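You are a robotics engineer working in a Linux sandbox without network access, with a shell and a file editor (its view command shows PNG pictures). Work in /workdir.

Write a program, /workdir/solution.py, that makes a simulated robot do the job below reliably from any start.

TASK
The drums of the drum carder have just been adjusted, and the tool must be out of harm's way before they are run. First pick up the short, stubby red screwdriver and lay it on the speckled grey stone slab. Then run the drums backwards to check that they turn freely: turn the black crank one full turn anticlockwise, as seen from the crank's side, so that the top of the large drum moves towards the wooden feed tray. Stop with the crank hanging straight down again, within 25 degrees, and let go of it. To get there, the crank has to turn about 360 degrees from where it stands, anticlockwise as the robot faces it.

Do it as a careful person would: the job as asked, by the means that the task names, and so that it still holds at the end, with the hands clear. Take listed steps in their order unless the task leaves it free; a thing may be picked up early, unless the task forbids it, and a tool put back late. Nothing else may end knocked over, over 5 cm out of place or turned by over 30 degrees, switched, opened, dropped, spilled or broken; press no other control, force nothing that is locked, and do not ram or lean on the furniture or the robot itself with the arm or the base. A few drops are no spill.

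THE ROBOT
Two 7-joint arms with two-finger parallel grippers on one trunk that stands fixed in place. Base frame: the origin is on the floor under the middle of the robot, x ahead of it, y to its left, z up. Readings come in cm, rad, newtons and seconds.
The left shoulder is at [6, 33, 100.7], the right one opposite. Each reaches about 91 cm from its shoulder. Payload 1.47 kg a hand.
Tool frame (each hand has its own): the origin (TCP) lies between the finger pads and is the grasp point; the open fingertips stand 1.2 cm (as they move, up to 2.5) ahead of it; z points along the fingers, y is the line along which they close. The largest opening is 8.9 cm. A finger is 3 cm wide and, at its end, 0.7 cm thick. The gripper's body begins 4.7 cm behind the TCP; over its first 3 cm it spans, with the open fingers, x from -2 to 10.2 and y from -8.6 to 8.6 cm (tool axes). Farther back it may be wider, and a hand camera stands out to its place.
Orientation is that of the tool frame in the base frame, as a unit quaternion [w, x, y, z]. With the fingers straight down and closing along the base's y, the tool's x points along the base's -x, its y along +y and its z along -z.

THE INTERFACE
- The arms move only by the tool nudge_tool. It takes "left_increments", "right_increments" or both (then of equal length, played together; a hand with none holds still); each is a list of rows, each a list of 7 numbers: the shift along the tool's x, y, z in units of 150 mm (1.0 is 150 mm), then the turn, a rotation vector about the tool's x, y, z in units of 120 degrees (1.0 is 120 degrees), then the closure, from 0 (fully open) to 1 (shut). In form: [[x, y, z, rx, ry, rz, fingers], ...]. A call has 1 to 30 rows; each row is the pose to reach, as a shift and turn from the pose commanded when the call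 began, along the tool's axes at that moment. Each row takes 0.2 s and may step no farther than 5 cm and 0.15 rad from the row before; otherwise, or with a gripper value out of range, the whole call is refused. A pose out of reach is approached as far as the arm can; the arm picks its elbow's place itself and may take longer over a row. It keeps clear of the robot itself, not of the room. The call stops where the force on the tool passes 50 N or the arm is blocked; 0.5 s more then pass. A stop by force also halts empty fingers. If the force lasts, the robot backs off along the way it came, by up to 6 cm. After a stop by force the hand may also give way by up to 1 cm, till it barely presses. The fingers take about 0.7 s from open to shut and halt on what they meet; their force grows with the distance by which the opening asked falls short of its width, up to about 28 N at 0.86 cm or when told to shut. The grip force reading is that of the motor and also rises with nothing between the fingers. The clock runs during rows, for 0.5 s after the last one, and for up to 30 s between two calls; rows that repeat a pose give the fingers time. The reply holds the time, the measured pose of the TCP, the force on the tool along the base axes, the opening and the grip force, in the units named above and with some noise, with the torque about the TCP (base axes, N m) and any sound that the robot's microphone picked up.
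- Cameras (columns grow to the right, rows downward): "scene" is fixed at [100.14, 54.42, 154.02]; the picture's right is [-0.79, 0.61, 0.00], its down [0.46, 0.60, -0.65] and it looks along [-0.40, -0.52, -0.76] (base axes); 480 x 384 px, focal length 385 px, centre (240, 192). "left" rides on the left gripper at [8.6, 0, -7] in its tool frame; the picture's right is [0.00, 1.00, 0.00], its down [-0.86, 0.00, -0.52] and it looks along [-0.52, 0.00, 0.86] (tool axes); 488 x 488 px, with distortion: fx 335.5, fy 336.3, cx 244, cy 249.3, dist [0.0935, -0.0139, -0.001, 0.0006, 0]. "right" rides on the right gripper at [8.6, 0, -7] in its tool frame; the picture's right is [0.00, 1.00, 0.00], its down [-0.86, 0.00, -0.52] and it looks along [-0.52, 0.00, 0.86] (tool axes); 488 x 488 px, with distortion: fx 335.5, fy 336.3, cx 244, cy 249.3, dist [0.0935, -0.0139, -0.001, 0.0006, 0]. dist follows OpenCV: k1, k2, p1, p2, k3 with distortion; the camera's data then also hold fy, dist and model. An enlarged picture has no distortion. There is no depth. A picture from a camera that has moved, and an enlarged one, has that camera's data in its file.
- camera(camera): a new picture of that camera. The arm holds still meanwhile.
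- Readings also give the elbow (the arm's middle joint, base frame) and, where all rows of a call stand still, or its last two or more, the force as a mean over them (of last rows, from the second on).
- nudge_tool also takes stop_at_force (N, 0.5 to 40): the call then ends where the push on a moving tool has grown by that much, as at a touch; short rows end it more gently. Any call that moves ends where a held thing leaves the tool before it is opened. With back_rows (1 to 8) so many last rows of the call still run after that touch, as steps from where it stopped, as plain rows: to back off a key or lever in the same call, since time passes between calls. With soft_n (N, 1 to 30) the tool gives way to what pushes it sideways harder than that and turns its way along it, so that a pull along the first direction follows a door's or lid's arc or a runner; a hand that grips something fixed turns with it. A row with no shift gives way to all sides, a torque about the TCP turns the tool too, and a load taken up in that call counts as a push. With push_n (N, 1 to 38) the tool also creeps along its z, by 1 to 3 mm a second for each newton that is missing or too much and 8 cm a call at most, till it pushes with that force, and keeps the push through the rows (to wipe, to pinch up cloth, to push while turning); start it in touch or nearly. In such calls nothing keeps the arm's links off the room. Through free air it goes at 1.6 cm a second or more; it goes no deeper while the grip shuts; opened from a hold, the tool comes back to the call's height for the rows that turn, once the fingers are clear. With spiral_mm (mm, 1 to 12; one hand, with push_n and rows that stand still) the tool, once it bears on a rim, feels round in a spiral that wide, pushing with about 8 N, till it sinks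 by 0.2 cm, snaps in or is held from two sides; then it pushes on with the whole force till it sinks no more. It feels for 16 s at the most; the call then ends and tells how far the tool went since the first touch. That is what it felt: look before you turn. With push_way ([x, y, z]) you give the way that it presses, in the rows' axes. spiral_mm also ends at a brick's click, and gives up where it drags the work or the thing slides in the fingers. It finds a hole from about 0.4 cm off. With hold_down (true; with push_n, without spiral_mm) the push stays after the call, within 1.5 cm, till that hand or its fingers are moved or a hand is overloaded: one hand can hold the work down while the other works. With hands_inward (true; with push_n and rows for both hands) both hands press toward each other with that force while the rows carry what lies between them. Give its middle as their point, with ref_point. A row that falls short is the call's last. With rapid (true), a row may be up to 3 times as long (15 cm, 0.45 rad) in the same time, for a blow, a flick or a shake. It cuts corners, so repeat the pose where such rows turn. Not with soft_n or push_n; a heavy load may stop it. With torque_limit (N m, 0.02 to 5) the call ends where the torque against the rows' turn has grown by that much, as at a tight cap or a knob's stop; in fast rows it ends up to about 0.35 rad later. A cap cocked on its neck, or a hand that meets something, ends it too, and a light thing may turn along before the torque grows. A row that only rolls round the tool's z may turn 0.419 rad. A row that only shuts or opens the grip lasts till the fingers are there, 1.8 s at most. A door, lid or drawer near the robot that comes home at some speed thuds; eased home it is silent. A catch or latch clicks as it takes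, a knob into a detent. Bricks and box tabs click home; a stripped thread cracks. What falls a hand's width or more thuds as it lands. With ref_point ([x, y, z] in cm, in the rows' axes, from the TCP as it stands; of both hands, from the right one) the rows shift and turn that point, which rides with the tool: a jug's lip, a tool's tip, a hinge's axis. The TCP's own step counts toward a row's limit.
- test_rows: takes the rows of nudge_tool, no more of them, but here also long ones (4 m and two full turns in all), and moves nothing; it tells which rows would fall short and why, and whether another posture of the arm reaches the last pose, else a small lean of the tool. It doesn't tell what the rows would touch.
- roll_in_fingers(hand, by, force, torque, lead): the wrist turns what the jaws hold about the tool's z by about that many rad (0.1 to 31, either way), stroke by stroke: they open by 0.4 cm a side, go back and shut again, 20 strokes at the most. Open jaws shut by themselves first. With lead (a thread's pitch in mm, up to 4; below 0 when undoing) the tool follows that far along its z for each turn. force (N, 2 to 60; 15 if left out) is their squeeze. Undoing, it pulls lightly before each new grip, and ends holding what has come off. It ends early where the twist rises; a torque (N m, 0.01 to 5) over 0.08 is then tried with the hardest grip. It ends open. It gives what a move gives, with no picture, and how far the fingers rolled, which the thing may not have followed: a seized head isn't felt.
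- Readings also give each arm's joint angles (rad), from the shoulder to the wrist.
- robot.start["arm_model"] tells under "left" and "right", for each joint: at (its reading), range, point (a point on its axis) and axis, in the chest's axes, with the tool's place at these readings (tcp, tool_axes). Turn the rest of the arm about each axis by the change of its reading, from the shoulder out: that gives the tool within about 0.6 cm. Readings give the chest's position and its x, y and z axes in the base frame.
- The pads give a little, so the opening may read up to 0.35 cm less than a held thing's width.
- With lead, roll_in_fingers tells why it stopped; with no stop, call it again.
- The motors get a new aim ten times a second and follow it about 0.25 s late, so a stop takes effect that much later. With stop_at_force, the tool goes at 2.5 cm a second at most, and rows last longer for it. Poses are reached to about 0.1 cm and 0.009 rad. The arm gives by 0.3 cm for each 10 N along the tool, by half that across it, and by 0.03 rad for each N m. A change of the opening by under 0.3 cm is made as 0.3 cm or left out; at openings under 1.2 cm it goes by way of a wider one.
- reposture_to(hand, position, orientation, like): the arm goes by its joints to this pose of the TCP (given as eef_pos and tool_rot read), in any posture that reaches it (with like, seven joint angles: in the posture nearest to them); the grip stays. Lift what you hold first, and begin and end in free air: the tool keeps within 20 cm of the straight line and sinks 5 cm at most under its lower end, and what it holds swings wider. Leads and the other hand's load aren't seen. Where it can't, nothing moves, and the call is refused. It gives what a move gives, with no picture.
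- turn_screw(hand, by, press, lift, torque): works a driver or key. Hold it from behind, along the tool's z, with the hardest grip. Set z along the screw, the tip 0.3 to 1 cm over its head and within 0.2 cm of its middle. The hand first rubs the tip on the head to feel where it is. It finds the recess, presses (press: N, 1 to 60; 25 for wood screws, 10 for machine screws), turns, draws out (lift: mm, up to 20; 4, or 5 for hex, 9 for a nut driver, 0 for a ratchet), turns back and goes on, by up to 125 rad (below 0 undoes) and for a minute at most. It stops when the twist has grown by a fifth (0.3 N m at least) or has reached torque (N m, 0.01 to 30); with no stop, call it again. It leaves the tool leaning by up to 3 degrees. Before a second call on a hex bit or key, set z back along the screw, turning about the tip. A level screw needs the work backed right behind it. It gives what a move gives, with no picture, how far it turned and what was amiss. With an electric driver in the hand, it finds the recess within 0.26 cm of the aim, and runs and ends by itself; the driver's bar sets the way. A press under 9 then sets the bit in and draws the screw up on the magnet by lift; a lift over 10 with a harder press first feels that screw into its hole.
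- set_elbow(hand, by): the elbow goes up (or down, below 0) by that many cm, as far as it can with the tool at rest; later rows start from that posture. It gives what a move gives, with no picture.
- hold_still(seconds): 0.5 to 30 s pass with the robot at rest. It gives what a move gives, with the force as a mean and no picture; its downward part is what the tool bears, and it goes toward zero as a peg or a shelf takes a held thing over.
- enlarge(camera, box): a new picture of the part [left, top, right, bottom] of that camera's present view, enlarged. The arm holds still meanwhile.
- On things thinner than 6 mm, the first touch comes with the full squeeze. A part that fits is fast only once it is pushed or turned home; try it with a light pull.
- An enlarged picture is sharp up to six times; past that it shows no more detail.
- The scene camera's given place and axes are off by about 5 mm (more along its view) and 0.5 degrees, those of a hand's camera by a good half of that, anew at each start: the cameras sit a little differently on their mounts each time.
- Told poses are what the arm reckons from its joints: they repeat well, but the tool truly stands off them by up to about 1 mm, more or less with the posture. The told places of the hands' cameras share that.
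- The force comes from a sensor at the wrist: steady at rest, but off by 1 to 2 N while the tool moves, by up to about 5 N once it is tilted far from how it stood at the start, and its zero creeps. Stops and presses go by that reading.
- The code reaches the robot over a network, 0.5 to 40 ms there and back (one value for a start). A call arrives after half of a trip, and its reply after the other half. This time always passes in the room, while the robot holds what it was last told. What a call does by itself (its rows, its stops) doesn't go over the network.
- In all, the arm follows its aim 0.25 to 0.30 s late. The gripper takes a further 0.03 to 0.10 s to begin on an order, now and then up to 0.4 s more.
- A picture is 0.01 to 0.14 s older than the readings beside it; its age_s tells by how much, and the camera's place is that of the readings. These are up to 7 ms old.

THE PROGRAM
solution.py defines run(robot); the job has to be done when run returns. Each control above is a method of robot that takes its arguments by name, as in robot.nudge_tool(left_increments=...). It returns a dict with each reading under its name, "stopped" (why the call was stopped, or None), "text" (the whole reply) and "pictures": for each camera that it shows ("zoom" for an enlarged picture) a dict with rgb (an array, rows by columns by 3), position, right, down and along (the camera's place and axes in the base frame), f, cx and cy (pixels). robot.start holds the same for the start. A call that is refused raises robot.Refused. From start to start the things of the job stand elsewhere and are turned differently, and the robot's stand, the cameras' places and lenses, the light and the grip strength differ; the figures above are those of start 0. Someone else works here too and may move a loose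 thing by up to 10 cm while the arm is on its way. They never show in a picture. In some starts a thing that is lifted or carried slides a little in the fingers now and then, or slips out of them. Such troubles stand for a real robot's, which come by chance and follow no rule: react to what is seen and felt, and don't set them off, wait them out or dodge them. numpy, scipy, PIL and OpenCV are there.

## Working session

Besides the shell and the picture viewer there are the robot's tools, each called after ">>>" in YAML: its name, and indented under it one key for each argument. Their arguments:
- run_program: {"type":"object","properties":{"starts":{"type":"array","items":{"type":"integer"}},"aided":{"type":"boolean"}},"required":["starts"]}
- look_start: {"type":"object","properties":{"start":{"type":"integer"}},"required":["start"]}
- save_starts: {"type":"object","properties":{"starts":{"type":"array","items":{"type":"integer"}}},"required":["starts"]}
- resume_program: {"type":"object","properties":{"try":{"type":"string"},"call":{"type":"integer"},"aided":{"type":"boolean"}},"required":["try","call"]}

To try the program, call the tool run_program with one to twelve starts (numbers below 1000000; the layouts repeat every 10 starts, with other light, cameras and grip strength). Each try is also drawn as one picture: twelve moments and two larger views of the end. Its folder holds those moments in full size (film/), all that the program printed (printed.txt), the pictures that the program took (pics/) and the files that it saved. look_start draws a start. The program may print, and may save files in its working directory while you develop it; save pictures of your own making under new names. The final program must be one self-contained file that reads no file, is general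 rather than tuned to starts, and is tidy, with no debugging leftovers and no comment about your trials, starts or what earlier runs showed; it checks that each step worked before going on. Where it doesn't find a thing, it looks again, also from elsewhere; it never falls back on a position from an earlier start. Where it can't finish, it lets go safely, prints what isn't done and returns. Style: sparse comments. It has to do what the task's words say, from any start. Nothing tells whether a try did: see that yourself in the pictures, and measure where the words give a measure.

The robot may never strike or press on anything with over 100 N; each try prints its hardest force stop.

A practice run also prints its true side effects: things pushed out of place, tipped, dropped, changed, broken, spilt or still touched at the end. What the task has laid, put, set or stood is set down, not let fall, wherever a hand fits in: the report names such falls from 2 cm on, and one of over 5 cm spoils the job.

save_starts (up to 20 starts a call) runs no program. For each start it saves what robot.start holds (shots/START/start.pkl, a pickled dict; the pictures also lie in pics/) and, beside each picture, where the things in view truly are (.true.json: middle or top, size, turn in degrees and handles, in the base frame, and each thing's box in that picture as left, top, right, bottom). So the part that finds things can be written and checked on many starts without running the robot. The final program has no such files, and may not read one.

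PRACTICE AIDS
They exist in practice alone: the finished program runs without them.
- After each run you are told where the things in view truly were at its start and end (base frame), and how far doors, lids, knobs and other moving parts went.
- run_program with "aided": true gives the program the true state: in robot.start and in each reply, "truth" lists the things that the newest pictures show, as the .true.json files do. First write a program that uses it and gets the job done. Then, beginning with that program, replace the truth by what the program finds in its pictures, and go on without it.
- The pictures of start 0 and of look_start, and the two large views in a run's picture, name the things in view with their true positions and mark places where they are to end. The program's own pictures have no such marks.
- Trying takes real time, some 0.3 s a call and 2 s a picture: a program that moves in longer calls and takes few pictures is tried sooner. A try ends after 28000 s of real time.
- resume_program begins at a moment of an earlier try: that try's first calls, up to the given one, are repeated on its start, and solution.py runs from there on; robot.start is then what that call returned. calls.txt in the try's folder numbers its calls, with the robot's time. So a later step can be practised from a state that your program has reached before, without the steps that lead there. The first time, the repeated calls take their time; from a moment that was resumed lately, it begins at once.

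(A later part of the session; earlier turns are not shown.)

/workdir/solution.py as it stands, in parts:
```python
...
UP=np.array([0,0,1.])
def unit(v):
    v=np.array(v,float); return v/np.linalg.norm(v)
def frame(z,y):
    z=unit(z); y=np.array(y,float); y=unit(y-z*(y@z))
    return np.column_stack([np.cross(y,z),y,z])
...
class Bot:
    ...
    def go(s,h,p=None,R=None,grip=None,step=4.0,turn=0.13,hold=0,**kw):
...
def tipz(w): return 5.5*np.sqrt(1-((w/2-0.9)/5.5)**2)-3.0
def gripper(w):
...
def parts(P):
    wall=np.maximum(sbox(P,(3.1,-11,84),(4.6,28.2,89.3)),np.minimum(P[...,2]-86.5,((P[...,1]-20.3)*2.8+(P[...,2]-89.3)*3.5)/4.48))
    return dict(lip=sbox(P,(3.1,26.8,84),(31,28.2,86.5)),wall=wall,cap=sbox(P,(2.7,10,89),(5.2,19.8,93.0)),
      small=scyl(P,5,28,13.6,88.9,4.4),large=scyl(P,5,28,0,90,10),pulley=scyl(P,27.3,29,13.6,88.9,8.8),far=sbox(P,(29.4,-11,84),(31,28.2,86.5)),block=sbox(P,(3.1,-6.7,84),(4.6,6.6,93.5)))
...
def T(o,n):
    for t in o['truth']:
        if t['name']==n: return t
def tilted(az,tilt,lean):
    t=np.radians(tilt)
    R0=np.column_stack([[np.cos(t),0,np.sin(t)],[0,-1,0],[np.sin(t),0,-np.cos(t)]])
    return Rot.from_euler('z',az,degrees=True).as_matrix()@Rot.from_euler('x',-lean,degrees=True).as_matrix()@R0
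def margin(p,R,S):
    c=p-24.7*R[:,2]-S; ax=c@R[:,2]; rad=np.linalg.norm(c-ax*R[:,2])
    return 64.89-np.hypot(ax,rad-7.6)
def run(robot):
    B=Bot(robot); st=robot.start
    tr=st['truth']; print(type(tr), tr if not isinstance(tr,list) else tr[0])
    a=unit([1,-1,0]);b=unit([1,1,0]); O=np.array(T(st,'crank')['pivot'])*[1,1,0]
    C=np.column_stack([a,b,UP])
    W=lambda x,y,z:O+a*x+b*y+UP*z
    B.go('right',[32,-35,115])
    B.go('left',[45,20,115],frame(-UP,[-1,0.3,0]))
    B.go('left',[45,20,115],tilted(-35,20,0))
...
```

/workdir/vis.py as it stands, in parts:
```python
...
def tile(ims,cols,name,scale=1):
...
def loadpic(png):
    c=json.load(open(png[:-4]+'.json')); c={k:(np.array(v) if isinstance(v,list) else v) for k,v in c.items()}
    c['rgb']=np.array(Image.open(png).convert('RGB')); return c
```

```bash
cd /workdir; head -52 runs/004_start9/printed.txt | cut -c1-230 | grep -v -E '^(right_|chest)'; python3 -c "
from vis import *
fs=sorted(glob.glob('runs/004_start9/pics/*.png'));print([f[-13:] for f in fs])
L=[f for f in fs if 'left' in f][1:];R=[f for f in fs if 'right' in f][1:]
tile([loadpic(f)['rgb'] for f in [L[0],L[1],L[2],L[4],L[5],L[7],R[0],R[1],R[3],R[5],R[7],R[-1]]],4,'v/z.png',1)
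"
```

```text
<class 'list'> {'name': 'stubby screwdriver', 'centre': [83.8, -6.3, 85.9], 'size': [9.5, 3.1, 2.7], 'yaw': 135.0, 'tilt': 0, 'foot_top_z': [84.6, 87.3]}
go right [ 32. -35. 115.] err 0.08 0.0 None [0.904, -0.853, -0.49, 2.068, -0.379, 1.845, -2.683] 8.87 [-0.1, 0.0, 0.0] 2.4
go left [ 45.  20. 115.] err 0.04 0.004 None [0.649, -0.202, -0.281, 1.723, -0.054, 1.609, -1.491] 8.87 [0.1, -0.2, -0.2] 4.9
go left [ 45.  20. 115.] err 0.05 0.004 None [0.459, -0.475, -0.147, 2.072, 0.033, 1.21, -0.297] 8.87 [0.3, 0.0, -0.3] 7.5
go left [ 76.3   3.5 100. ] err 0.09 0.005 None [0.389, 0.588, -0.056, 1.44, 0.972, 0.503, -1.121] 8.87 [1.1, 0.1, -0.4] 10.1
first {'name': 'stubby screwdriver', 'centre': [83.8, -6.3, 85.9], 'size': [9.5, 3.1, 2.7], 'yaw': 135.0, 'tilt': 0, 'foot_top_z': [84.6, 87.3]} [80.4, 30.9, 80.8]
[ 1.76  0.42  2.52  0.78 -2.9  55.   10.   12.  ]
go left [80.  -0.2 94. ] err 0.23 0.01 None [0.26, 0.902, 0.086, 1.096, 1.07, 0.679, -1.283] 2.16 [0.8, -0.4, 1.1] 11.4
pre {'name': 'stubby screwdriver', 'centre': [83.8, -6.3, 85.9], 'size': [9.5, 3.1, 2.7], 'yaw': 135.0, 'tilt': 0, 'foot_top_z': [84.6, 87.3]} [80.4, 30.9, 80.8]
go left [81.  -2.3 89.6] err 0.17 0.002 None [0.284, 1.052, 0.099, 0.963, 1.058, 0.648, -1.274] 2.16 [0.5, -0.1, -0.4] 12.7
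go left [81.4 -3.1 87.8] err 0.09 0.002 None [0.298, 1.121, 0.101, 0.892, 1.047, 0.641, -1.262] 2.16 [0.7, 0.1, -0.3] 14.1
at {'name': 'stubby screwdriver', 'centre': [83.8, -6.3, 85.9], 'size': [9.5, 3.1, 2.7], 'yaw': 135.0, 'tilt': 0, 'foot_top_z': [84.6, 87.3]} [80.4, 30.9, 80.8]
go left [81.4 -3.1 87.8] err 0.05 0.009 None [0.295, 1.122, 0.105, 0.888, 1.051, 0.644, -1.26] 0.59 [1.0, -0.3, -0.4] 15.8
clock: 15.8
left_eef_pos: [81.37, -3.11, 87.72]
left_tool_rot: [0.298, 0.805, -0.362, 0.363]
left_force: [1.0, -0.3, -0.4]
left_mean force: [0.75, -0.19, -0.2]
left_moment: [0.03, 0.1, -0.09]
left_width: 0.59
left_gripper_force: 27.1
left_joint angles: [0.295, 1.122, 0.105, 0.888, 1.051, 0.644, -1.26]
left_elbow: [33.3, 24.11, 108.72]
left joints allow a turn about the tool's z of: [1.92, -4.363]
shut {'name': 'stubby screwdriver', 'centre': [83.4, -6.7, 85.9], 'size': [9.5, 3.1, 2.7], 'yaw': 125.0, 'tilt': 0, 'foot_top_z': [84.6, 87.3]} [80.4, 30.9, 80.8]
go left [80.9  0.1 93.1] err 0.09 0.003 None [0.274, 0.962, 0.044, 1.018, 1.077, 0.712, -1.26] 0.59 [0.9, -0.2, -0.8] 17.6
lift {'name': 'stubby screwdriver', 'centre': [83.0, -3.5, 91.4], 'size': [9.5, 3.1, 2.7], 'yaw': 125.0, 'tilt': 0, 'foot_top_z': [90.0, 92.8]} [80.4, 30.9, 80.8]
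go left [78.  34.1 90.8] err 0.16 0.002 None [-0.255, 0.833, 0.0, 1.239, 1.101, 1.134, -1.646] 0.59 [1.1, -0.3, -0.7] 20.6
over {'name': 'stubby screwdriver', 'centre': [80.1, 30.4, 89.1], 'size': [9.5, 3.1, 2.7], 'yaw': 125.0, 'tilt': 4, 'foot_top_z': [87.5, 90.6]} [80.4, 30.9, 80.8]
go left [78.  34.1 83.8] err 0.92 0.012 stopped in row 15 (left hand): the force on the tool changed by as much as was asked; the commanded pose now lies on the row's line, as far along as the tool got [-0.272, 0.934, 0.031, 1.237
down {'name': 'stubby screwdriver', 'centre': [80.2, 30.6, 83.0], 'size': [9.5, 3.1, 2.7], 'yaw': 125.0, 'tilt': 2, 'foot_top_z': [81.6, 84.4]} [80.4, 30.9, 80.8]
go left [78.1 34.2 84.7] err 0.02 0.009 None [-0.269, 0.934, 0.028, 1.232, 1.127, 1.082, -1.738] 2.2 [1.1, -0.4, -0.4] 25.9
go left [75.9 38.3 93.7] err 0.15 0.007 None [-0.332, 0.759, 0.002, 1.283, 1.063, 1.206, -1.649] 2.2 [0.9, 0.1, -0.3] 27.4
after {'name': 'stubby screwdriver', 'centre': [80.2, 30.6, 82.9], 'size': [9.5, 3.1, 2.7], 'yaw': 125.0, 'tilt': 0, 'foot_top_z': [81.6, 84.3]} [80.4, 30.9, 80.8]
go left [ 45.  35. 115.] err 0.18 0.006 None [-0.237, -0.532, 0.063, 2.119, 0.218, 1.25, -0.564] 2.2 [0.3, -0.1, 0.3] 30.1
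10.37713833385679 10.601683464434288
go right [ 49.9  -8.2 108.9] err 0.17 0.002 None [0.911, 0.037, -0.284, 1.679, -0.251, 1.388, -1.689] 8.87 [0.2, 0.1, 0.3] 33.3
go right [47.7 -6.  92.5] err 0.08 0.002 None [0.902, 0.117, -0.234, 2.053, -0.284, 0.962, -1.524] 8.87 [0.0, 0.1, -0.1] 35.6
go right [48.9 -7.2 85.7] err 0.04 0.001 None [0.935, 0.234, -0.319, 2.124, -0.267, 0.771, -1.541] 4.48 [-0.3, 0.2, 0.2] 36.6
go right [49.9 -8.2 80.9] err 0.06 0.003 None [0.895, 0.337, -0.312, 2.15, -0.262, 0.639, -1.546] 4.48 [-0.1, -0.2, 0.1] 39.2
go right [49.8 -8.2 80.8] err 0.01 0.003 None [0.895, 0.339, -0.312, 2.15, -0.262, 0.639, -1.545] 2.0 [-0.8, -0.5, 1.8] 41.2
['/000_left.png', '000_right.png', '000_scene.png', '/006_left.png', '/008_left.png', '/012_left.png', '/014_left.png', '/016_left.png', '017_scene.png', '/019_left.png', '/022_left.png', '/025_left.png', '029_right.png', '032_right.png', '034_right.png', '038_right.png', '040_right.png', '042_right.png', '045_right.png', '047_right.png', '049_right.png', '052_right.png', '054_right.png', '056_right.png', '060_right.png']
```

View /workdir/v/z.png

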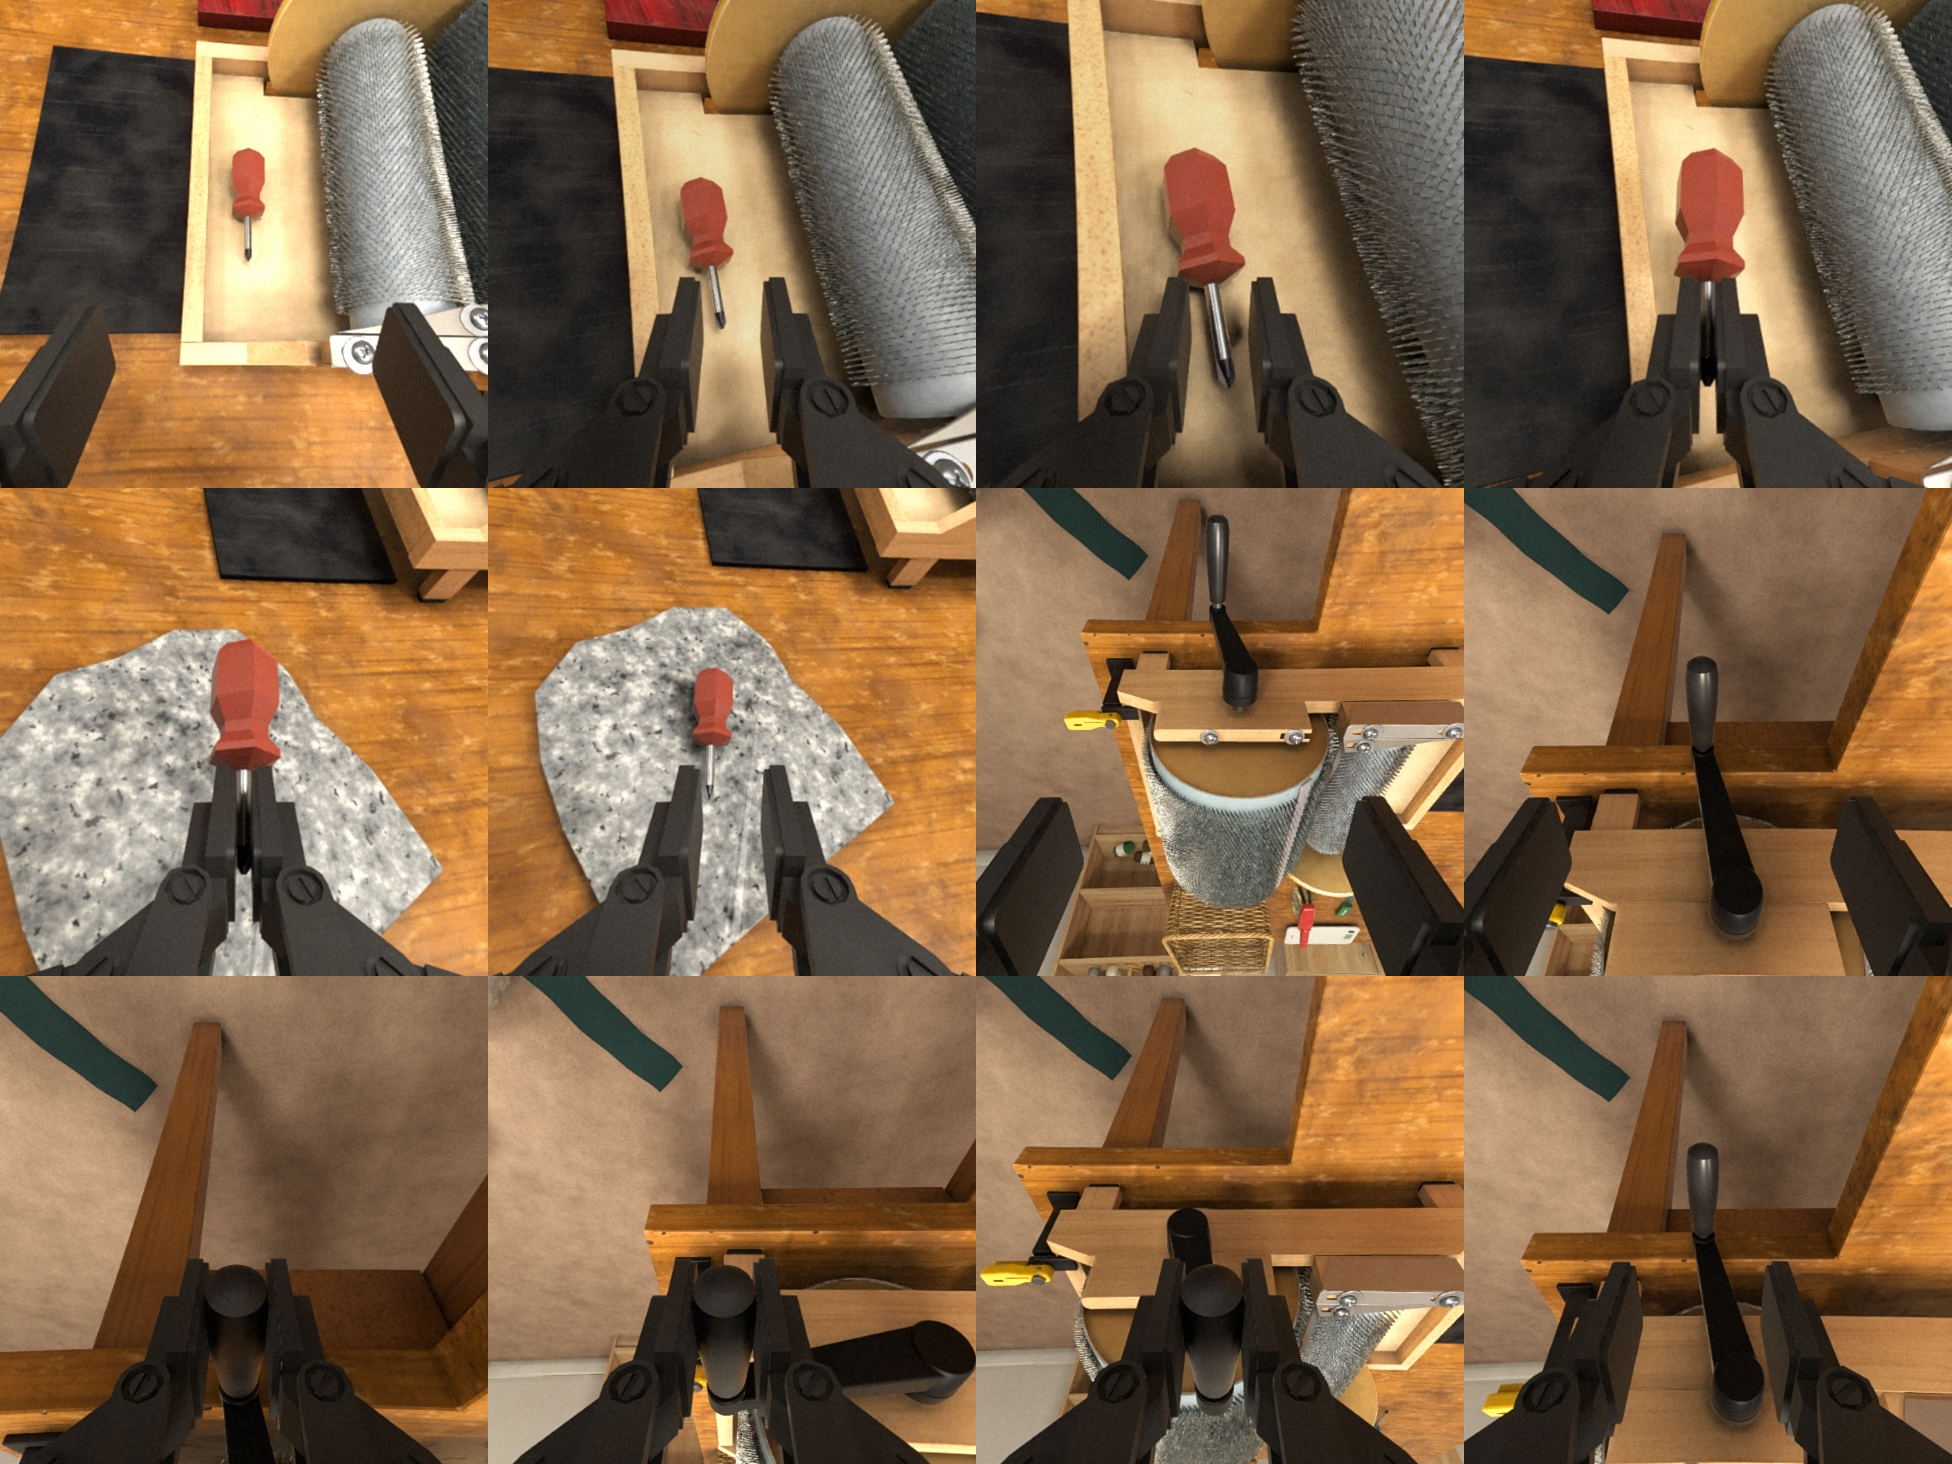

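View /workdir/runs/004_start9/film.png

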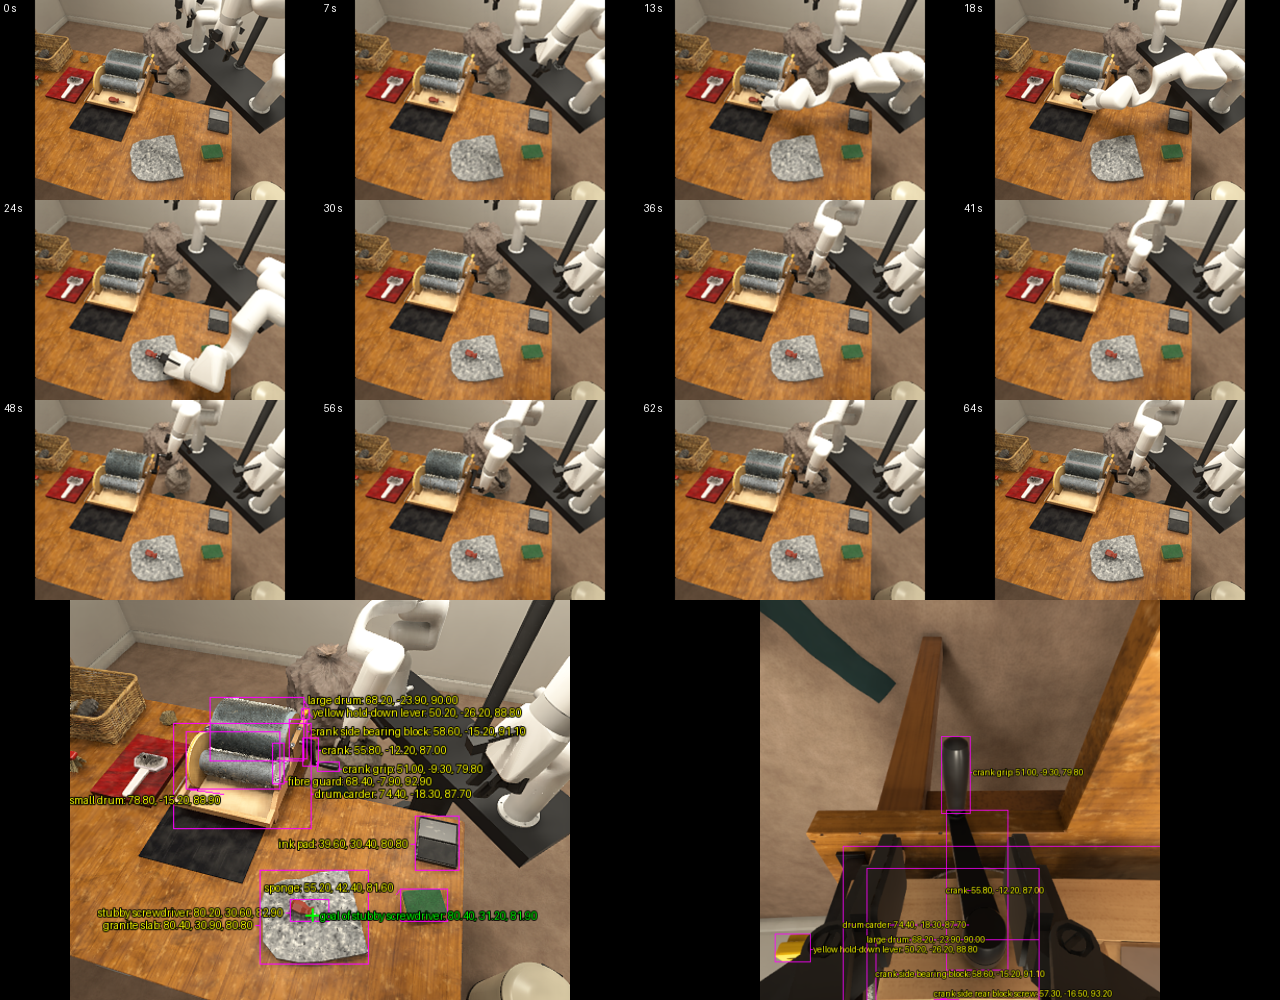

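```bash
cd /workdir; python3 - <<'E'
s=open('solution.py').read()
head=s[:s.index('def run(robot):')]
body='''
import builtins
def print(*a):
    with open('log.txt','a') as f: builtins.print(*a,file=f)
def plan(s,O,C):
    w=2.2;F,Bd=gripper(w)
    S=np.array([6,33,100.7]); best=None
    c0=np.array(s['centre']); az=s['yaw']-180; u=np.array([np.cos(np.radians(az)),np.sin(np.radians(az)),0])
    for ga in (-3.4,-2.9):
      for tilt in range(20,61,5):
        for yaw in (0,5,10,15):
          for lean in range(0,25,4):
            R=tilted(az-yaw,tilt,lean); R0=tilted(az-yaw,tilt,0)
            c=np.array([-1.6,0,tipz(w)]); up=R@R0.T@UP
            low=(F@R.T)[:,2].min()-(R@c)[2]
            depth=(1.15+low)/up[2]
            p=c0+ga*u-depth*up-R@c
            m=margin(p,R,S)
            if m<0.8: continue
            P=(np.vstack([F,Bd])@R.T+p-O)@C
            d=min(v.min() for v in parts(P).values())
            sc=min(d,0.9)+min(m,2.5)*0.3+depth*0.8-yaw*0.006
            if (best is None or sc>best[0]): best=(sc,d,m,depth,ga,tilt,yaw,lean,p,R)
    print('plan',best and np.round(best[:8],2)); return best[8:]
def run(robot):
    B=Bot(robot); st=robot.start
    a=unit([1,-1,0]);b=unit([1,1,0]); O=np.array(T(st,'crank')['pivot'])*[1,1,0]
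    C=np.column_stack([a,b,UP]); w=2.2
    W=lambda x,y,z:O+a*x+b*y+UP*z
    def look(n,cam='left'):
        o=robot.camera(camera=cam); s=T(o,'stubby screwdriver'); g=T(o,'granite slab'); print('LOOK',n,s and (s['centre'],s['yaw'],s['tilt']),g and (g['centre'],g['yaw']))
        pickle.dump({'pic':o['pictures'][cam],'last':{k:v for k,v in B.last.items() if k!='pictures'},'truth':o['truth'],'O':O},open(n+'.pkl','wb')); return s,g
    print('LOOK start',T(st,'stubby screwdriver')['centre'],T(st,'granite slab')['centre'])
    B.go('right',[32,-35,115])
    B.go('left',[45,20,115],frame(-UP,[-1,0.3,0]))
    B.go('left',[45,20,115],tilted(-35,20,0))
    B.go('left',W(3,25,101),tilted(-45,45,5))
    s,g=look('first'); p,R=plan(s,O,C)
    for k in range(3):
        back=unit(UP-R[:,2])
        B.go('left',p+7*back,R,grip=1-w/8.88)
        s2,_=look('pre%d'%k)
        if s2['centre']==s['centre']: break
        s=s2; p,R=plan(s,O,C)
    B.go('left',p+2*back,R,step=2); look('near')
    B.go('left',p,R,step=0.5,stop_at_force=5)
    look('at')
    B.go('left',grip=1,hold=3)
    B.go('left',p+6*back+b,R,step=1.5); look('lift')
    g=np.array(look('mid','scene')[1]['centre'])
    d=g-s['centre']; d[2]=-3.0
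    B.go('left',p+d+6*UP,R,step=3); g=np.array(look('over')[1]['centre'])
    d=g-s['centre']; d[2]=-3.0
    B.go('left',p+d+2*UP,R,step=3); look('low')
    B.go('left',p+d-0.2*UP,R,step=0.5,stop_at_force=3); look('down')
    B.go('left',grip=1-w/8.88,hold=3)
    B.go('left',p+d+10*back,R,step=3); look('after')
    B.go('left',[45,35,115],tilted(-20,20,0))
    piv=O+90*UP; r=10.38; f0=np.radians(10.6)
    R=tilted(135,-15,0)
    at=lambda f:piv-7.2*a+r*(-b*np.sin(f)-UP*np.cos(f))-1.1*R[:,2]
    B.go('right',at(f0)+UP*28,R); look('R1','right')
    B.go('right',at(f0)-R[:,2]*12,R); look('R2','right')
    look('end','scene')
'''
open('solution.py','w').write(head+body)
E
```

```text
(no output)
```

>>> run_program:
  starts: [0,1,2,3,4,5,6,7,8,10,11,12]
  aided: true

```text
start 0: the program ran to its end; ended at 34 s after 30 calls; force stops 0; side effects: none; picture: runs/005_start0/film.png
truly, at the start (base frame, cm): stubby screwdriver middle [80.3, -9.9, 85.9], turned 135.0 degrees; granite slab middle [72.4, 27.5, 80.8], turned 11.0 degrees; crank middle [52.3, -15.7, 87.0], turned to 0.0 degrees (shut 0.0, open 360.0); crank side rear block screw middle [53.8, -20.1, 93.2], turned to -0.0 degrees (shut 0.0, open 360.0); crank side bearing block middle [55.1, -18.7, 91.1], slid to -0.08 (shut -0.2, open 0.4); yellow hold-down lever middle [46.6, -29.7, 88.8], turned to 0.0 degrees (shut 0.0, open 90.0); hold-down jaw middle [48.6, -27.7, 87.9], slid to -0.01 (shut -0.1, open 0.2); crank side front block screw middle [59.0, -14.9, 93.2], turned to -0.0 degrees (shut 0.0, open 360.0); rear cap screw middle [63.5, -10.3, 92.9], turned to -0.0 degrees (shut 0.0, open 360.0); fibre guard middle [64.8, -11.4, 92.9], slid to 0.0 (shut 0.0, open 0.8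); fibre guard screw middle [64.8, -11.5, 92.8], turned to -0.0 degrees (shut 0.0, open 360.0); large drum middle [64.7, -27.5, 90.0], turned to 0.0 degrees (shut 0.0, open 360.0); ink pad middle [36.1, 26.9, 80.8], turned 135.0 degrees; crank grip middle [47.5, -12.9, 79.8], turned to 0.0 degrees (shut 0.0, open 360.0); sponge middle [51.6, 38.9, 81.6]; drum carder middle [70.8, -21.8, 87.7], turned 135.0 degrees
truly, at the end (base frame, cm): stubby screwdriver middle [82.1, -16.2, 85.9], turned 135.0 degrees; granite slab middle [72.4, 27.5, 80.8], turned 11.0 degrees; crank middle [52.3, -15.7, 87.0], turned to 0.0 degrees (shut 0.0, open 360.0); crank grip middle [47.5, -12.9, 79.8], turned to 0.0 degrees (shut 0.0, open 360.0); crank side rear block screw middle [53.8, -20.1, 93.2], turned to 0.0 degrees (shut 0.0, open 360.0); crank side bearing block middle [55.1, -18.7, 91.1], slid to -0.08 (shut -0.2, open 0.4); crank side front block screw middle [59.0, -14.9, 93.2], turned to -0.0 degrees (shut 0.0, open 360.0); hold-down jaw middle [48.6, -27.7, 87.9], slid to -0.01 (shut -0.1, open 0.2); yellow hold-down lever middle [46.6, -29.7, 88.8], turned to 0.0 degrees (shut 0.0, open 90.0); fibre guard middle [64.8, -11.4, 92.9], slid to -0.0 (shut 0.0, open 0.8); large drum middle [64.7, -27.5, 90.0], turned to 0.0 degrees (shut 0.0, open 360.0); drum carder middle [70.8, -21.8, 87.7], turned 135.0 degrees; small drum middle [75.3, -18.7, 88.9], turned to 0.0 degrees (shut 0.0, open 360.0); sponge middle [51.6, 38.9, 81.6]; ink pad middle [36.1, 26.9, 80.8], turned 135.0 degrees; pulley side bearing block middle [74.0, -37.7, 91.1], slid to 0.01 (shut -0.2, open 0.4)
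truly, parts that move: crank turns from 0 (shut) to 360 (open) degrees: 0 at the start, 0 to 0 on the way, 0 at the end; crank side rear block screw turns from 0 (shut) to 360 (open) degrees: -0 at the start, -0 to -0 on the way, 0 at the end; crank side bearing block slides from -2 (shut) to 4 (open) mm: -0.8 at the start, -0.8 to -0.8 on the way, -0.8 at the end; yellow hold-down lever turns from 0 (shut) to 90 (open) degrees: 0 at the start, 0 to 0 on the way, 0 at the end; hold-down jaw slides from -1 (shut) to 2 (open) mm: -0.1 at the start, -0.1 to -0.1 on the way, -0.1 at the end; crank side front block screw turns from 0 (shut) to 360 (open) degrees: -0 at the start, -0 to -0 on the way, -0 at the end; rear cap screw turns from 0 (shut) to 360 (open) degrees: -0 at the start, -0 to -0 on the way, 0 at the end; fibre guard slides from 0 (shut) to 8 (open) mm: 0 at the start, 0 to 0 on the way, -0 at the end

start 1: the program ran to its end; ended at 37 s after 30 calls; force stops 0; side effects: none; picture: runs/005_start1/film.png
truly, at the start (base frame, cm): stubby screwdriver middle [76.8, 0.7, 85.9], turned 135.0 degrees; granite slab middle [70.2, 39.1, 80.8], turned 76.0 degrees; crank middle [48.7, -5.1, 87.0], turned to 0.0 degrees (shut 0.0, open 360.0); crank side rear block screw middle [50.2, -9.5, 93.2], turned to -0.0 degrees (shut 0.0, open 360.0); crank side bearing block middle [51.6, -8.1, 91.1], slid to -0.08 (shut -0.2, open 0.4); yellow hold-down lever middle [43.1, -19.1, 88.8], turned to 0.0 degrees (shut 0.0, open 90.0); crank side front block screw middle [55.4, -4.3, 93.2], turned to -0.0 degrees (shut 0.0, open 360.0); hold-down jaw middle [45.1, -17.1, 87.9], slid to -0.01 (shut -0.1, open 0.2); rear cap screw middle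 [60.0, 0.4, 92.9], turned to -0.0 degrees (shut 0.0, open 360.0); fibre guard middle [61.3, -0.8, 92.9], slid to 0.0 (shut 0.0, open 0.8); fibre guard screw middle [61.3, -0.9, 92.8], turned to -0.0 degrees (shut 0.0, open 360.0); front cap screw middle [64.8, 5.2, 92.9], turned to -0.0 degrees (shut 0.0, open 360.0); large drum middle [61.2, -16.9, 90.0], turned to 0.0 degrees (shut 0.0, open 360.0); crank grip middle [44.0, -2.3, 79.8], turned to 0.0 degrees (shut 0.0, open 360.0); ink pad middle [32.5, 37.5, 80.8], turned 135.0 degrees; drum carder middle [67.3, -11.2, 87.7], turned 135.0 degrees
truly, at the end (base frame, cm): stubby screwdriver middle [70.0, 38.2, 82.9], turned 125.0 degrees; granite slab middle [70.2, 39.1, 80.8], turned 76.0 degrees; crank middle [48.8, -5.1, 87.0], turned to 0.0 degrees (shut 0.0, open 360.0); crank grip middle [44.0, -2.2, 79.8], turned to 0.0 degrees (shut 0.0, open 360.0); crank side rear block screw middle [50.2, -9.5, 93.2], turned to 0.0 degrees (shut 0.0, open 360.0); crank side bearing block middle [51.6, -8.1, 91.1], slid to -0.08 (shut -0.2, open 0.4); crank side front block screw middle [55.4, -4.3, 93.2], turned to 0.0 degrees (shut 0.0, open 360.0); hold-down jaw middle [45.1, -17.1, 87.9], slid to -0.01 (shut -0.1, open 0.2); fibre guard middle [61.3, -0.8, 92.9], slid to 0.0 (shut 0.0, open 0.8); yellow hold-down lever middle [43.1, -19.1, 88.8], turned to 0.0 degrees (shut 0.0, open 90.0); large drum middle [61.2, -16.9, 90.0], turned to 0.0 degrees (shut 0.0, open 360.0); drum carder middle [67.3, -11.2, 87.7], turned 135.0 degrees; small drum middle [71.8, -8.1, 88.9], turned to 0.0 degrees (shut 0.0, open 360.0); ink pad middle [32.5, 37.5, 80.8], turned 135.0 degrees; sponge middle [48.1, 49.5, 81.6]
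truly, parts that move: crank turns from 0 (shut) to 360 (open) degrees: 0 at the start, 0 to 0 on the way, 0 at the end; crank side rear block screw turns from 0 (shut) to 360 (open) degrees: -0 at the start, -0 to -0 on the way, 0 at the end; crank side bearing block slides from -2 (shut) to 4 (open) mm: -0.8 at the start, -0.8 to -0.8 on the way, -0.8 at the end; yellow hold-down lever turns from 0 (shut) to 90 (open) degrees: 0 at the start, 0 to 0 on the way, 0 at the end; crank side front block screw turns from 0 (shut) to 360 (open) degrees: -0 at the start, -0 to -0 on the way, 0 at the end; hold-down jaw slides from -1 (shut) to 2 (open) mm: -0.1 at the start, -0.1 to -0.1 on the way, -0.1 at the end; rear cap screw turns from 0 (shut) to 360 (open) degrees: -0 at the start, -0 to -0 on the way, 0 at the end; fibre guard slides from 0 (shut) to 8 (open) mm: 0 at the start, 0 to 0 on the way, 0 at the end

start 2: the program ran to its end; ended at 32 s after 30 calls; force stops 0; side effects: none; picture: runs/005_start2/film.png
truly, at the start (base frame, cm): stubby screwdriver middle [73.2, -9.9, 85.9], turned 135.0 degrees; granite slab middle [54.6, 14.3, 80.8], turned 3.0 degrees; crank middle [45.2, -15.7, 87.0], turned to 0.0 degrees (shut 0.0, open 360.0); crank side rear block screw middle [46.7, -20.1, 93.2], turned to -0.0 degrees (shut 0.0, open 360.0); crank side bearing block middle [48.0, -18.7, 91.1], slid to -0.08 (shut -0.2, open 0.4); crank side front block screw middle [51.9, -14.9, 93.2], turned to -0.0 degrees (shut 0.0, open 360.0); yellow hold-down lever middle [39.6, -29.7, 88.8], turned to 0.0 degrees (shut 0.0, open 90.0); hold-down jaw middle [41.5, -27.7, 87.9], slid to -0.01 (shut -0.1, open 0.2); rear cap screw middle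 [56.5, -10.3, 92.9], turned to -0.0 degrees (shut 0.0, open 360.0); fibre guard middle [57.8, -11.4, 92.9], slid to 0.0 (shut 0.0, open 0.8); fibre guard screw middle [57.8, -11.5, 92.8], turned to -0.0 degrees (shut 0.0, open 360.0); ink pad middle [29.0, 26.9, 80.8], turned 135.0 degrees; large drum middle [57.6, -27.5, 90.0], turned to 0.0 degrees (shut 0.0, open 360.0); crank grip middle [40.5, -12.9, 79.8], turned to 0.0 degrees (shut 0.0, open 360.0); front cap screw middle [61.2, -5.4, 92.9], turned to -0.0 degrees (shut 0.0, open 360.0); sponge middle [44.5, 38.9, 81.6]
truly, at the end (base frame, cm): stubby screwdriver middle [54.3, 13.5, 82.9], turned 125.0 degrees; granite slab middle [54.6, 14.3, 80.8], turned 3.0 degrees; crank middle [45.2, -15.7, 87.0], turned to 0.0 degrees (shut 0.0, open 360.0); crank grip middle [40.5, -12.9, 79.8], turned to 0.0 degrees (shut 0.0, open 360.0); crank side rear block screw middle [46.7, -20.1, 93.2], turned to 0.0 degrees (shut 0.0, open 360.0); crank side bearing block middle [48.0, -18.7, 91.1], slid to -0.08 (shut -0.2, open 0.4); crank side front block screw middle [51.9, -14.9, 93.2], turned to 0.0 degrees (shut 0.0, open 360.0); hold-down jaw middle [41.5, -27.7, 87.9], slid to -0.01 (shut -0.1, open 0.2); rear cap screw middle [56.5, -10.3, 92.9], turned to 0.0 degrees (shut 0.0, open 360.0); yellow hold-down lever middle [39.6, -29.7, 88.8], turned to 0.0 degrees (shut 0.0, open 90.0); fibre guard middle [57.8, -11.4, 92.9], slid to 0.0 (shut 0.0, open 0.8); fibre guard screw middle [57.8, -11.5, 92.8], turned to 0.0 degrees (shut 0.0, open 360.0); front cap screw middle [61.2, -5.4, 92.9], turned to 0.0 degrees (shut 0.0, open 360.0); large drum middle [57.6, -27.5, 90.0], turned to 0.0 degrees (shut 0.0,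 open 360.0); drum carder middle [63.8, -21.8, 87.7], turned 135.0 degrees; small drum middle [68.2, -18.7, 88.9], turned to 0.0 degrees (shut 0.0, open 360.0)
truly, parts that move: crank turns from 0 (shut) to 360 (open) degrees: 0 at the start, 0 to 0 on the way, 0 at the end; crank side rear block screw turns from 0 (shut) to 360 (open) degrees: -0 at the start, -0 to -0 on the way, 0 at the end; crank side bearing block slides from -2 (shut) to 4 (open) mm: -0.8 at the start, -0.8 to -0.8 on the way, -0.8 at the end; crank side front block screw turns from 0 (shut) to 360 (open) degrees: -0 at the start, -0 to -0 on the way, 0 at the end; yellow hold-down lever turns from 0 (shut) to 90 (open) degrees: 0 at the start, 0 to 0 on the way, 0 at the end; hold-down jaw slides from -1 (shut) to 2 (open) mm: -0.1 at the start, -0.1 to -0.1 on the way, -0.1 at the end; rear cap screw turns from 0 (shut) to 360 (open) degrees: -0 at the start, -0 to -0 on the way, 0 at the end; fibre guard slides from 0 (shut) to 8 (open) mm: 0 at the start, 0 to 0 on the way, 0 at the end

start 3: the program ran to its end; ended at 34 s after 30 calls; force stops 0; side effects: none; picture: runs/005_start3/film.png
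truly, at the start (base frame, cm): stubby screwdriver middle [80.3, -2.8, 85.9], turned 135.0 degrees; granite slab middle [59.8, 20.3, 80.8], turned 2.0 degrees; crank middle [52.3, -8.6, 87.0], turned to 0.0 degrees (shut 0.0, open 360.0); crank side rear block screw middle [53.8, -13.0, 93.2], turned to -0.0 degrees (shut 0.0, open 360.0); yellow hold-down lever middle [46.6, -22.7, 88.8], turned to 0.0 degrees (shut 0.0, open 90.0); crank side bearing block middle [55.1, -11.6, 91.1], slid to -0.08 (shut -0.2, open 0.4); hold-down jaw middle [48.6, -20.6, 87.9], slid to -0.01 (shut -0.1, open 0.2); crank side front block screw middle [59.0, -7.8, 93.2], turned to -0.0 degrees (shut 0.0, open 360.0); rear cap screw middle [63.5, -3.2, 92.9], turned to -0.0 degrees (shut 0.0, open 360.0); crank grip middle [47.5, -5.8, 79.8], turned to 0.0 degrees (shut 0.0, open 360.0); fibre guard middle [64.8, -4.3, 92.9], slid to 0.0 (shut 0.0, open 0.8); fibre guard screw middle [64.8, -4.5, 92.8], turned to -0.0 degrees (shut 0.0, open 360.0); large drum middle [64.7, -20.4, 90.0], turned to 0.0 degrees (shut 0.0, open 360.0); front cap screw middle [68.3, 1.7, 92.9], turned to -0.0 degrees (shut 0.0, open 360.0); ink pad middle [36.1, 34.0, 80.8], turned 135.0 degrees; drum carder middle [70.8, -14.7, 87.7], turned 135.0 degrees
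truly, at the end (base frame, cm): stubby screwdriver middle [78.4, -0.1, 85.9], turned 129.0 degrees; granite slab middle [62.9, 24.2, 80.8], turned 0.0 degrees; crank middle [52.3, -8.6, 87.0], turned to 0.0 degrees (shut 0.0, open 360.0); crank grip middle [47.5, -5.8, 79.8], turned to -0.0 degrees (shut 0.0, open 360.0); crank side rear block screw middle [53.8, -13.0, 93.2], turned to -0.0 degrees (shut 0.0, open 360.0); crank side bearing block middle [55.1, -11.6, 91.1], slid to -0.08 (shut -0.2, open 0.4); crank side front block screw middle [59.0, -7.8, 93.2], turned to -0.0 degrees (shut 0.0, open 360.0); hold-down jaw middle [48.6, -20.6, 87.9], slid to -0.01 (shut -0.1, open 0.2); fibre guard middle [64.8, -4.3, 92.9], slid to 0.0 (shut 0.0, open 0.8); yellow hold-down lever middle [46.6, -22.7, 88.8], turned to 0.0 degrees (shut 0.0, open 90.0); large drum middle [64.7, -20.4, 90.0], turned to 0.0 degrees (shut 0.0, open 360.0); drum carder middle [70.8, -14.7, 87.7], turned 135.0 degrees; small drum middle [75.3, -11.7, 88.9], turned to 0.0 degrees (shut 0.0, open 360.0); ink pad middle [36.1, 34.0, 80.8], turned 135.0 degrees; sponge middle [51.6, 46.0, 81.6]; pulley side bearing block middle [74.0, -30.6, 91.1], slid to 0.01 (shut -0.2, open 0.4)
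truly, parts that move: crank turns from 0 (shut) to 360 (open) degrees: 0 at the start, 0 to 0 on the way, 0 at the end; crank side rear block screw turns from 0 (shut) to 360 (open) degrees: -0 at the start, -0 to -0 on the way, -0 at the end; yellow hold-down lever turns from 0 (shut) to 90 (open) degrees: 0 at the start, 0 to 0 on the way, 0 at the end; crank side bearing block slides from -2 (shut) to 4 (open) mm: -0.8 at the start, -0.8 to -0.8 on the way, -0.8 at the end; hold-down jaw slides from -1 (shut) to 2 (open) mm: -0.1 at the start, -0.1 to -0.1 on the way, -0.1 at the end; crank side front block screw turns from 0 (shut) to 360 (open) degrees: -0 at the start, -0 to -0 on the way, -0 at the end; rear cap screw turns from 0 (shut) to 360 (open) degrees: -0 at the start, -0 to -0 on the way, -0 at the end; crank grip turns from 0 (shut) to 360 (open) degrees: 0 at the start, 0 to 0 on the way, -0 at the end

start 4: the program ran to its end; ended at 37 s after 30 calls; force stops 0; side effects: none; picture: runs/005_start4/film.png
truly, at the start (base frame, cm): stubby screwdriver middle [80.3, -2.8, 85.9], turned 135.0 degrees; granite slab middle [81.2, 38.9, 80.8], turned 39.0 degrees; crank middle [52.3, -8.6, 87.0], turned to 0.0 degrees (shut 0.0, open 360.0); crank side rear block screw middle [53.8, -13.0, 93.2], turned to -0.0 degrees (shut 0.0, open 360.0); yellow hold-down lever middle [46.6, -22.7, 88.8], turned to 0.0 degrees (shut 0.0, open 90.0); crank side bearing block middle [55.1, -11.6, 91.1], slid to -0.08 (shut -0.2, open 0.4); hold-down jaw middle [48.6, -20.6, 87.9], slid to -0.01 (shut -0.1, open 0.2); crank side front block screw middle [59.0, -7.8, 93.2], turned to -0.0 degrees (shut 0.0, open 360.0); rear cap screw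 middle [63.5, -3.2, 92.9], turned to -0.0 degrees (shut 0.0, open 360.0); large drum middle [64.7, -20.4, 90.0], turned to 0.0 degrees (shut 0.0, open 360.0); fibre guard middle [64.8, -4.3, 92.9], slid to 0.0 (shut 0.0, open 0.8); fibre guard screw middle [64.8, -4.5, 92.8], turned to -0.0 degrees (shut 0.0, open 360.0); crank grip middle [47.5, -5.8, 79.8], turned to 0.0 degrees (shut 0.0, open 360.0); ink pad middle [36.1, 34.0, 80.8], turned 135.0 degrees; drum carder middle [70.8, -14.7, 87.7], turned 135.0 degrees; pulley side rear block screw middle [72.7, -31.9, 93.2], turned to -0.0 degrees (shut 0.0, open 360.0)
truly, at the end (base frame, cm): stubby screwdriver middle [82.0, 38.2, 82.9], turned 135.0 degrees; granite slab middle [81.2, 38.9, 80.8], turned 39.0 degrees; crank middle [52.3, -8.6, 87.0], turned to 0.0 degrees (shut 0.0, open 360.0); crank grip middle [47.5, -5.8, 79.8], turned to -0.0 degrees (shut 0.0, open 360.0); crank side rear block screw middle [53.8, -13.0, 93.2], turned to -0.0 degrees (shut 0.0, open 360.0); crank side bearing block middle [55.1, -11.6, 91.1], slid to -0.08 (shut -0.2, open 0.4); crank side front block screw middle [59.0, -7.8, 93.2], turned to -0.0 degrees (shut 0.0, open 360.0); hold-down jaw middle [48.6, -20.6, 87.9], slid to -0.01 (shut -0.1, open 0.2); fibre guard middle [64.8, -4.3, 92.9], slid to 0.0 (shut 0.0, open 0.8); yellow hold-down lever middle [46.6, -22.7, 88.8], turned to 0.0 degrees (shut 0.0, open 90.0); large drum middle [64.7, -20.4, 90.0], turned to 0.0 degrees (shut 0.0, open 360.0); drum carder middle [70.8, -14.7, 87.7], turned 135.0 degrees; small drum middle [75.3, -11.7, 88.9], turned to 0.0 degrees (shut 0.0, open 360.0); ink pad middle [36.1, 34.0, 80.8], turned 135.0 degrees; sponge middle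 [51.6, 46.0, 81.6]; pulley side bearing block middle [74.0, -30.6, 91.1], slid to 0.01 (shut -0.2, open 0.4)
truly, parts that move: crank turns from 0 (shut) to 360 (open) degrees: 0 at the start, 0 to 0 on the way, 0 at the end; crank side rear block screw turns from 0 (shut) to 360 (open) degrees: -0 at the start, -0 to -0 on the way, -0 at the end; yellow hold-down lever turns from 0 (shut) to 90 (open) degrees: 0 at the start, 0 to 0 on the way, 0 at the end; crank side bearing block slides from -2 (shut) to 4 (open) mm: -0.8 at the start, -0.8 to -0.8 on the way, -0.8 at the end; hold-down jaw slides from -1 (shut) to 2 (open) mm: -0.1 at the start, -0.1 to -0.1 on the way, -0.1 at the end; crank side front block screw turns from 0 (shut) to 360 (open) degrees: -0 at the start, -0 to -0 on the way, -0 at the end; rear cap screw turns from 0 (shut) to 360 (open) degrees: -0 at the start, -0 to -0 on the way, -0 at the end; large drum turns from 0 (shut) to 360 (open) degrees: 0 at the start, 0 to 0 on the way, 0 at the end

start 5: the program ran to its end; ended at 32 s after 30 calls; force stops 0; side effects: none; picture: runs/005_start5/film.png
truly, at the start (base frame, cm): stubby screwdriver middle [73.2, -9.9, 85.9], turned 135.0 degrees; granite slab middle [50.2, 12.0, 80.8], turned 138.0 degrees; crank middle [45.2, -15.7, 87.0], turned to 0.0 degrees (shut 0.0, open 360.0); crank side rear block screw middle [46.7, -20.1, 93.2], turned to -0.0 degrees (shut 0.0, open 360.0); yellow hold-down lever middle [39.6, -29.7, 88.8], turned to 0.0 degrees (shut 0.0, open 90.0); crank side bearing block middle [48.0, -18.7, 91.1], slid to -0.08 (shut -0.2, open 0.4); hold-down jaw middle [41.5, -27.7, 87.9], slid to -0.01 (shut -0.1, open 0.2); crank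 side front block screw middle [51.9, -14.9, 93.2], turned to -0.0 degrees (shut 0.0, open 360.0); large drum middle [57.6, -27.5, 90.0], turned to 0.0 degrees (shut 0.0, open 360.0); front cap screw middle [61.2, -5.4, 92.9], turned to -0.0 degrees (shut 0.0, open 360.0); fibre guard middle [57.8, -11.4, 92.9], slid to 0.0 (shut 0.0, open 0.8); ink pad middle [29.0, 26.9, 80.8], turned 135.0 degrees; sponge middle [44.5, 38.9, 81.6]; crank grip middle [40.5, -12.9, 79.8], turned to 0.0 degrees (shut 0.0, open 360.0); drum carder middle [63.8, -21.8, 87.7], turned 135.0 degrees; small drum middle [68.2, -18.7, 88.9], turned to 0.0 degrees (shut 0.0, open 360.0)
truly, at the end (base frame, cm): stubby screwdriver middle [50.1, 11.3, 82.9], turned 125.0 degrees; granite slab middle [50.2, 12.0, 80.8], turned 138.0 degrees; crank middle [45.2, -15.7, 87.0], turned to 0.0 degrees (shut 0.0, open 360.0); crank grip middle [40.5, -12.9, 79.8], turned to 0.0 degrees (shut 0.0, open 360.0); crank side rear block screw middle [46.7, -20.1, 93.2], turned to 0.0 degrees (shut 0.0, open 360.0); crank side bearing block middle [48.0, -18.7, 91.1], slid to -0.08 (shut -0.2, open 0.4); crank side front block screw middle [51.9, -14.9, 93.2], turned to 0.0 degrees (shut 0.0, open 360.0); hold-down jaw middle [41.5, -27.7, 87.9], slid to -0.01 (shut -0.1, open 0.2); fibre guard middle [57.8, -11.4, 92.9], slid to 0.0 (shut 0.0, open 0.8); yellow hold-down lever middle [39.6, -29.7, 88.8], turned to 0.0 degrees (shut 0.0, open 90.0); large drum middle [57.6, -27.5, 90.0], turned to 0.0 degrees (shut 0.0, open 360.0); drum carder middle [63.8, -21.8, 87.7], turned 135.0 degrees; small drum middle [68.2, -18.7, 88.9], turned to 0.0 degrees (shut 0.0, open 360.0); sponge middle [44.5, 38.9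, 81.6]; ink pad middle [29.0, 26.9, 80.8], turned 135.0 degrees
truly, parts that move: crank turns from 0 (shut) to 360 (open) degrees: 0 at the start, 0 to 0 on the way, 0 at the end; crank side rear block screw turns from 0 (shut) to 360 (open) degrees: -0 at the start, -0 to -0 on the way, 0 at the end; yellow hold-down lever turns from 0 (shut) to 90 (open) degrees: 0 at the start, 0 to 0 on the way, 0 at the end; crank side bearing block slides from -2 (shut) to 4 (open) mm: -0.8 at the start, -0.8 to -0.8 on the way, -0.8 at the end; hold-down jaw slides from -1 (shut) to 2 (open) mm: -0.1 at the start, -0.1 to -0.1 on the way, -0.1 at the end; crank side front block screw turns from 0 (shut) to 360 (open) degrees: -0 at the start, -0 to -0 on the way, 0 at the end; large drum turns from 0 (shut) to 360 (open) degrees: 0 at the start, 0 to 0 on the way, 0 at the end; front cap screw turns from 0 (shut) to 360 (open) degrees: -0 at the start, -0 to -0 on the way, 0 at the end

start 6: the program ran to its end; ended at 33 s after 30 calls; force stops 0; side effects: none; picture: runs/005_start6/film.png
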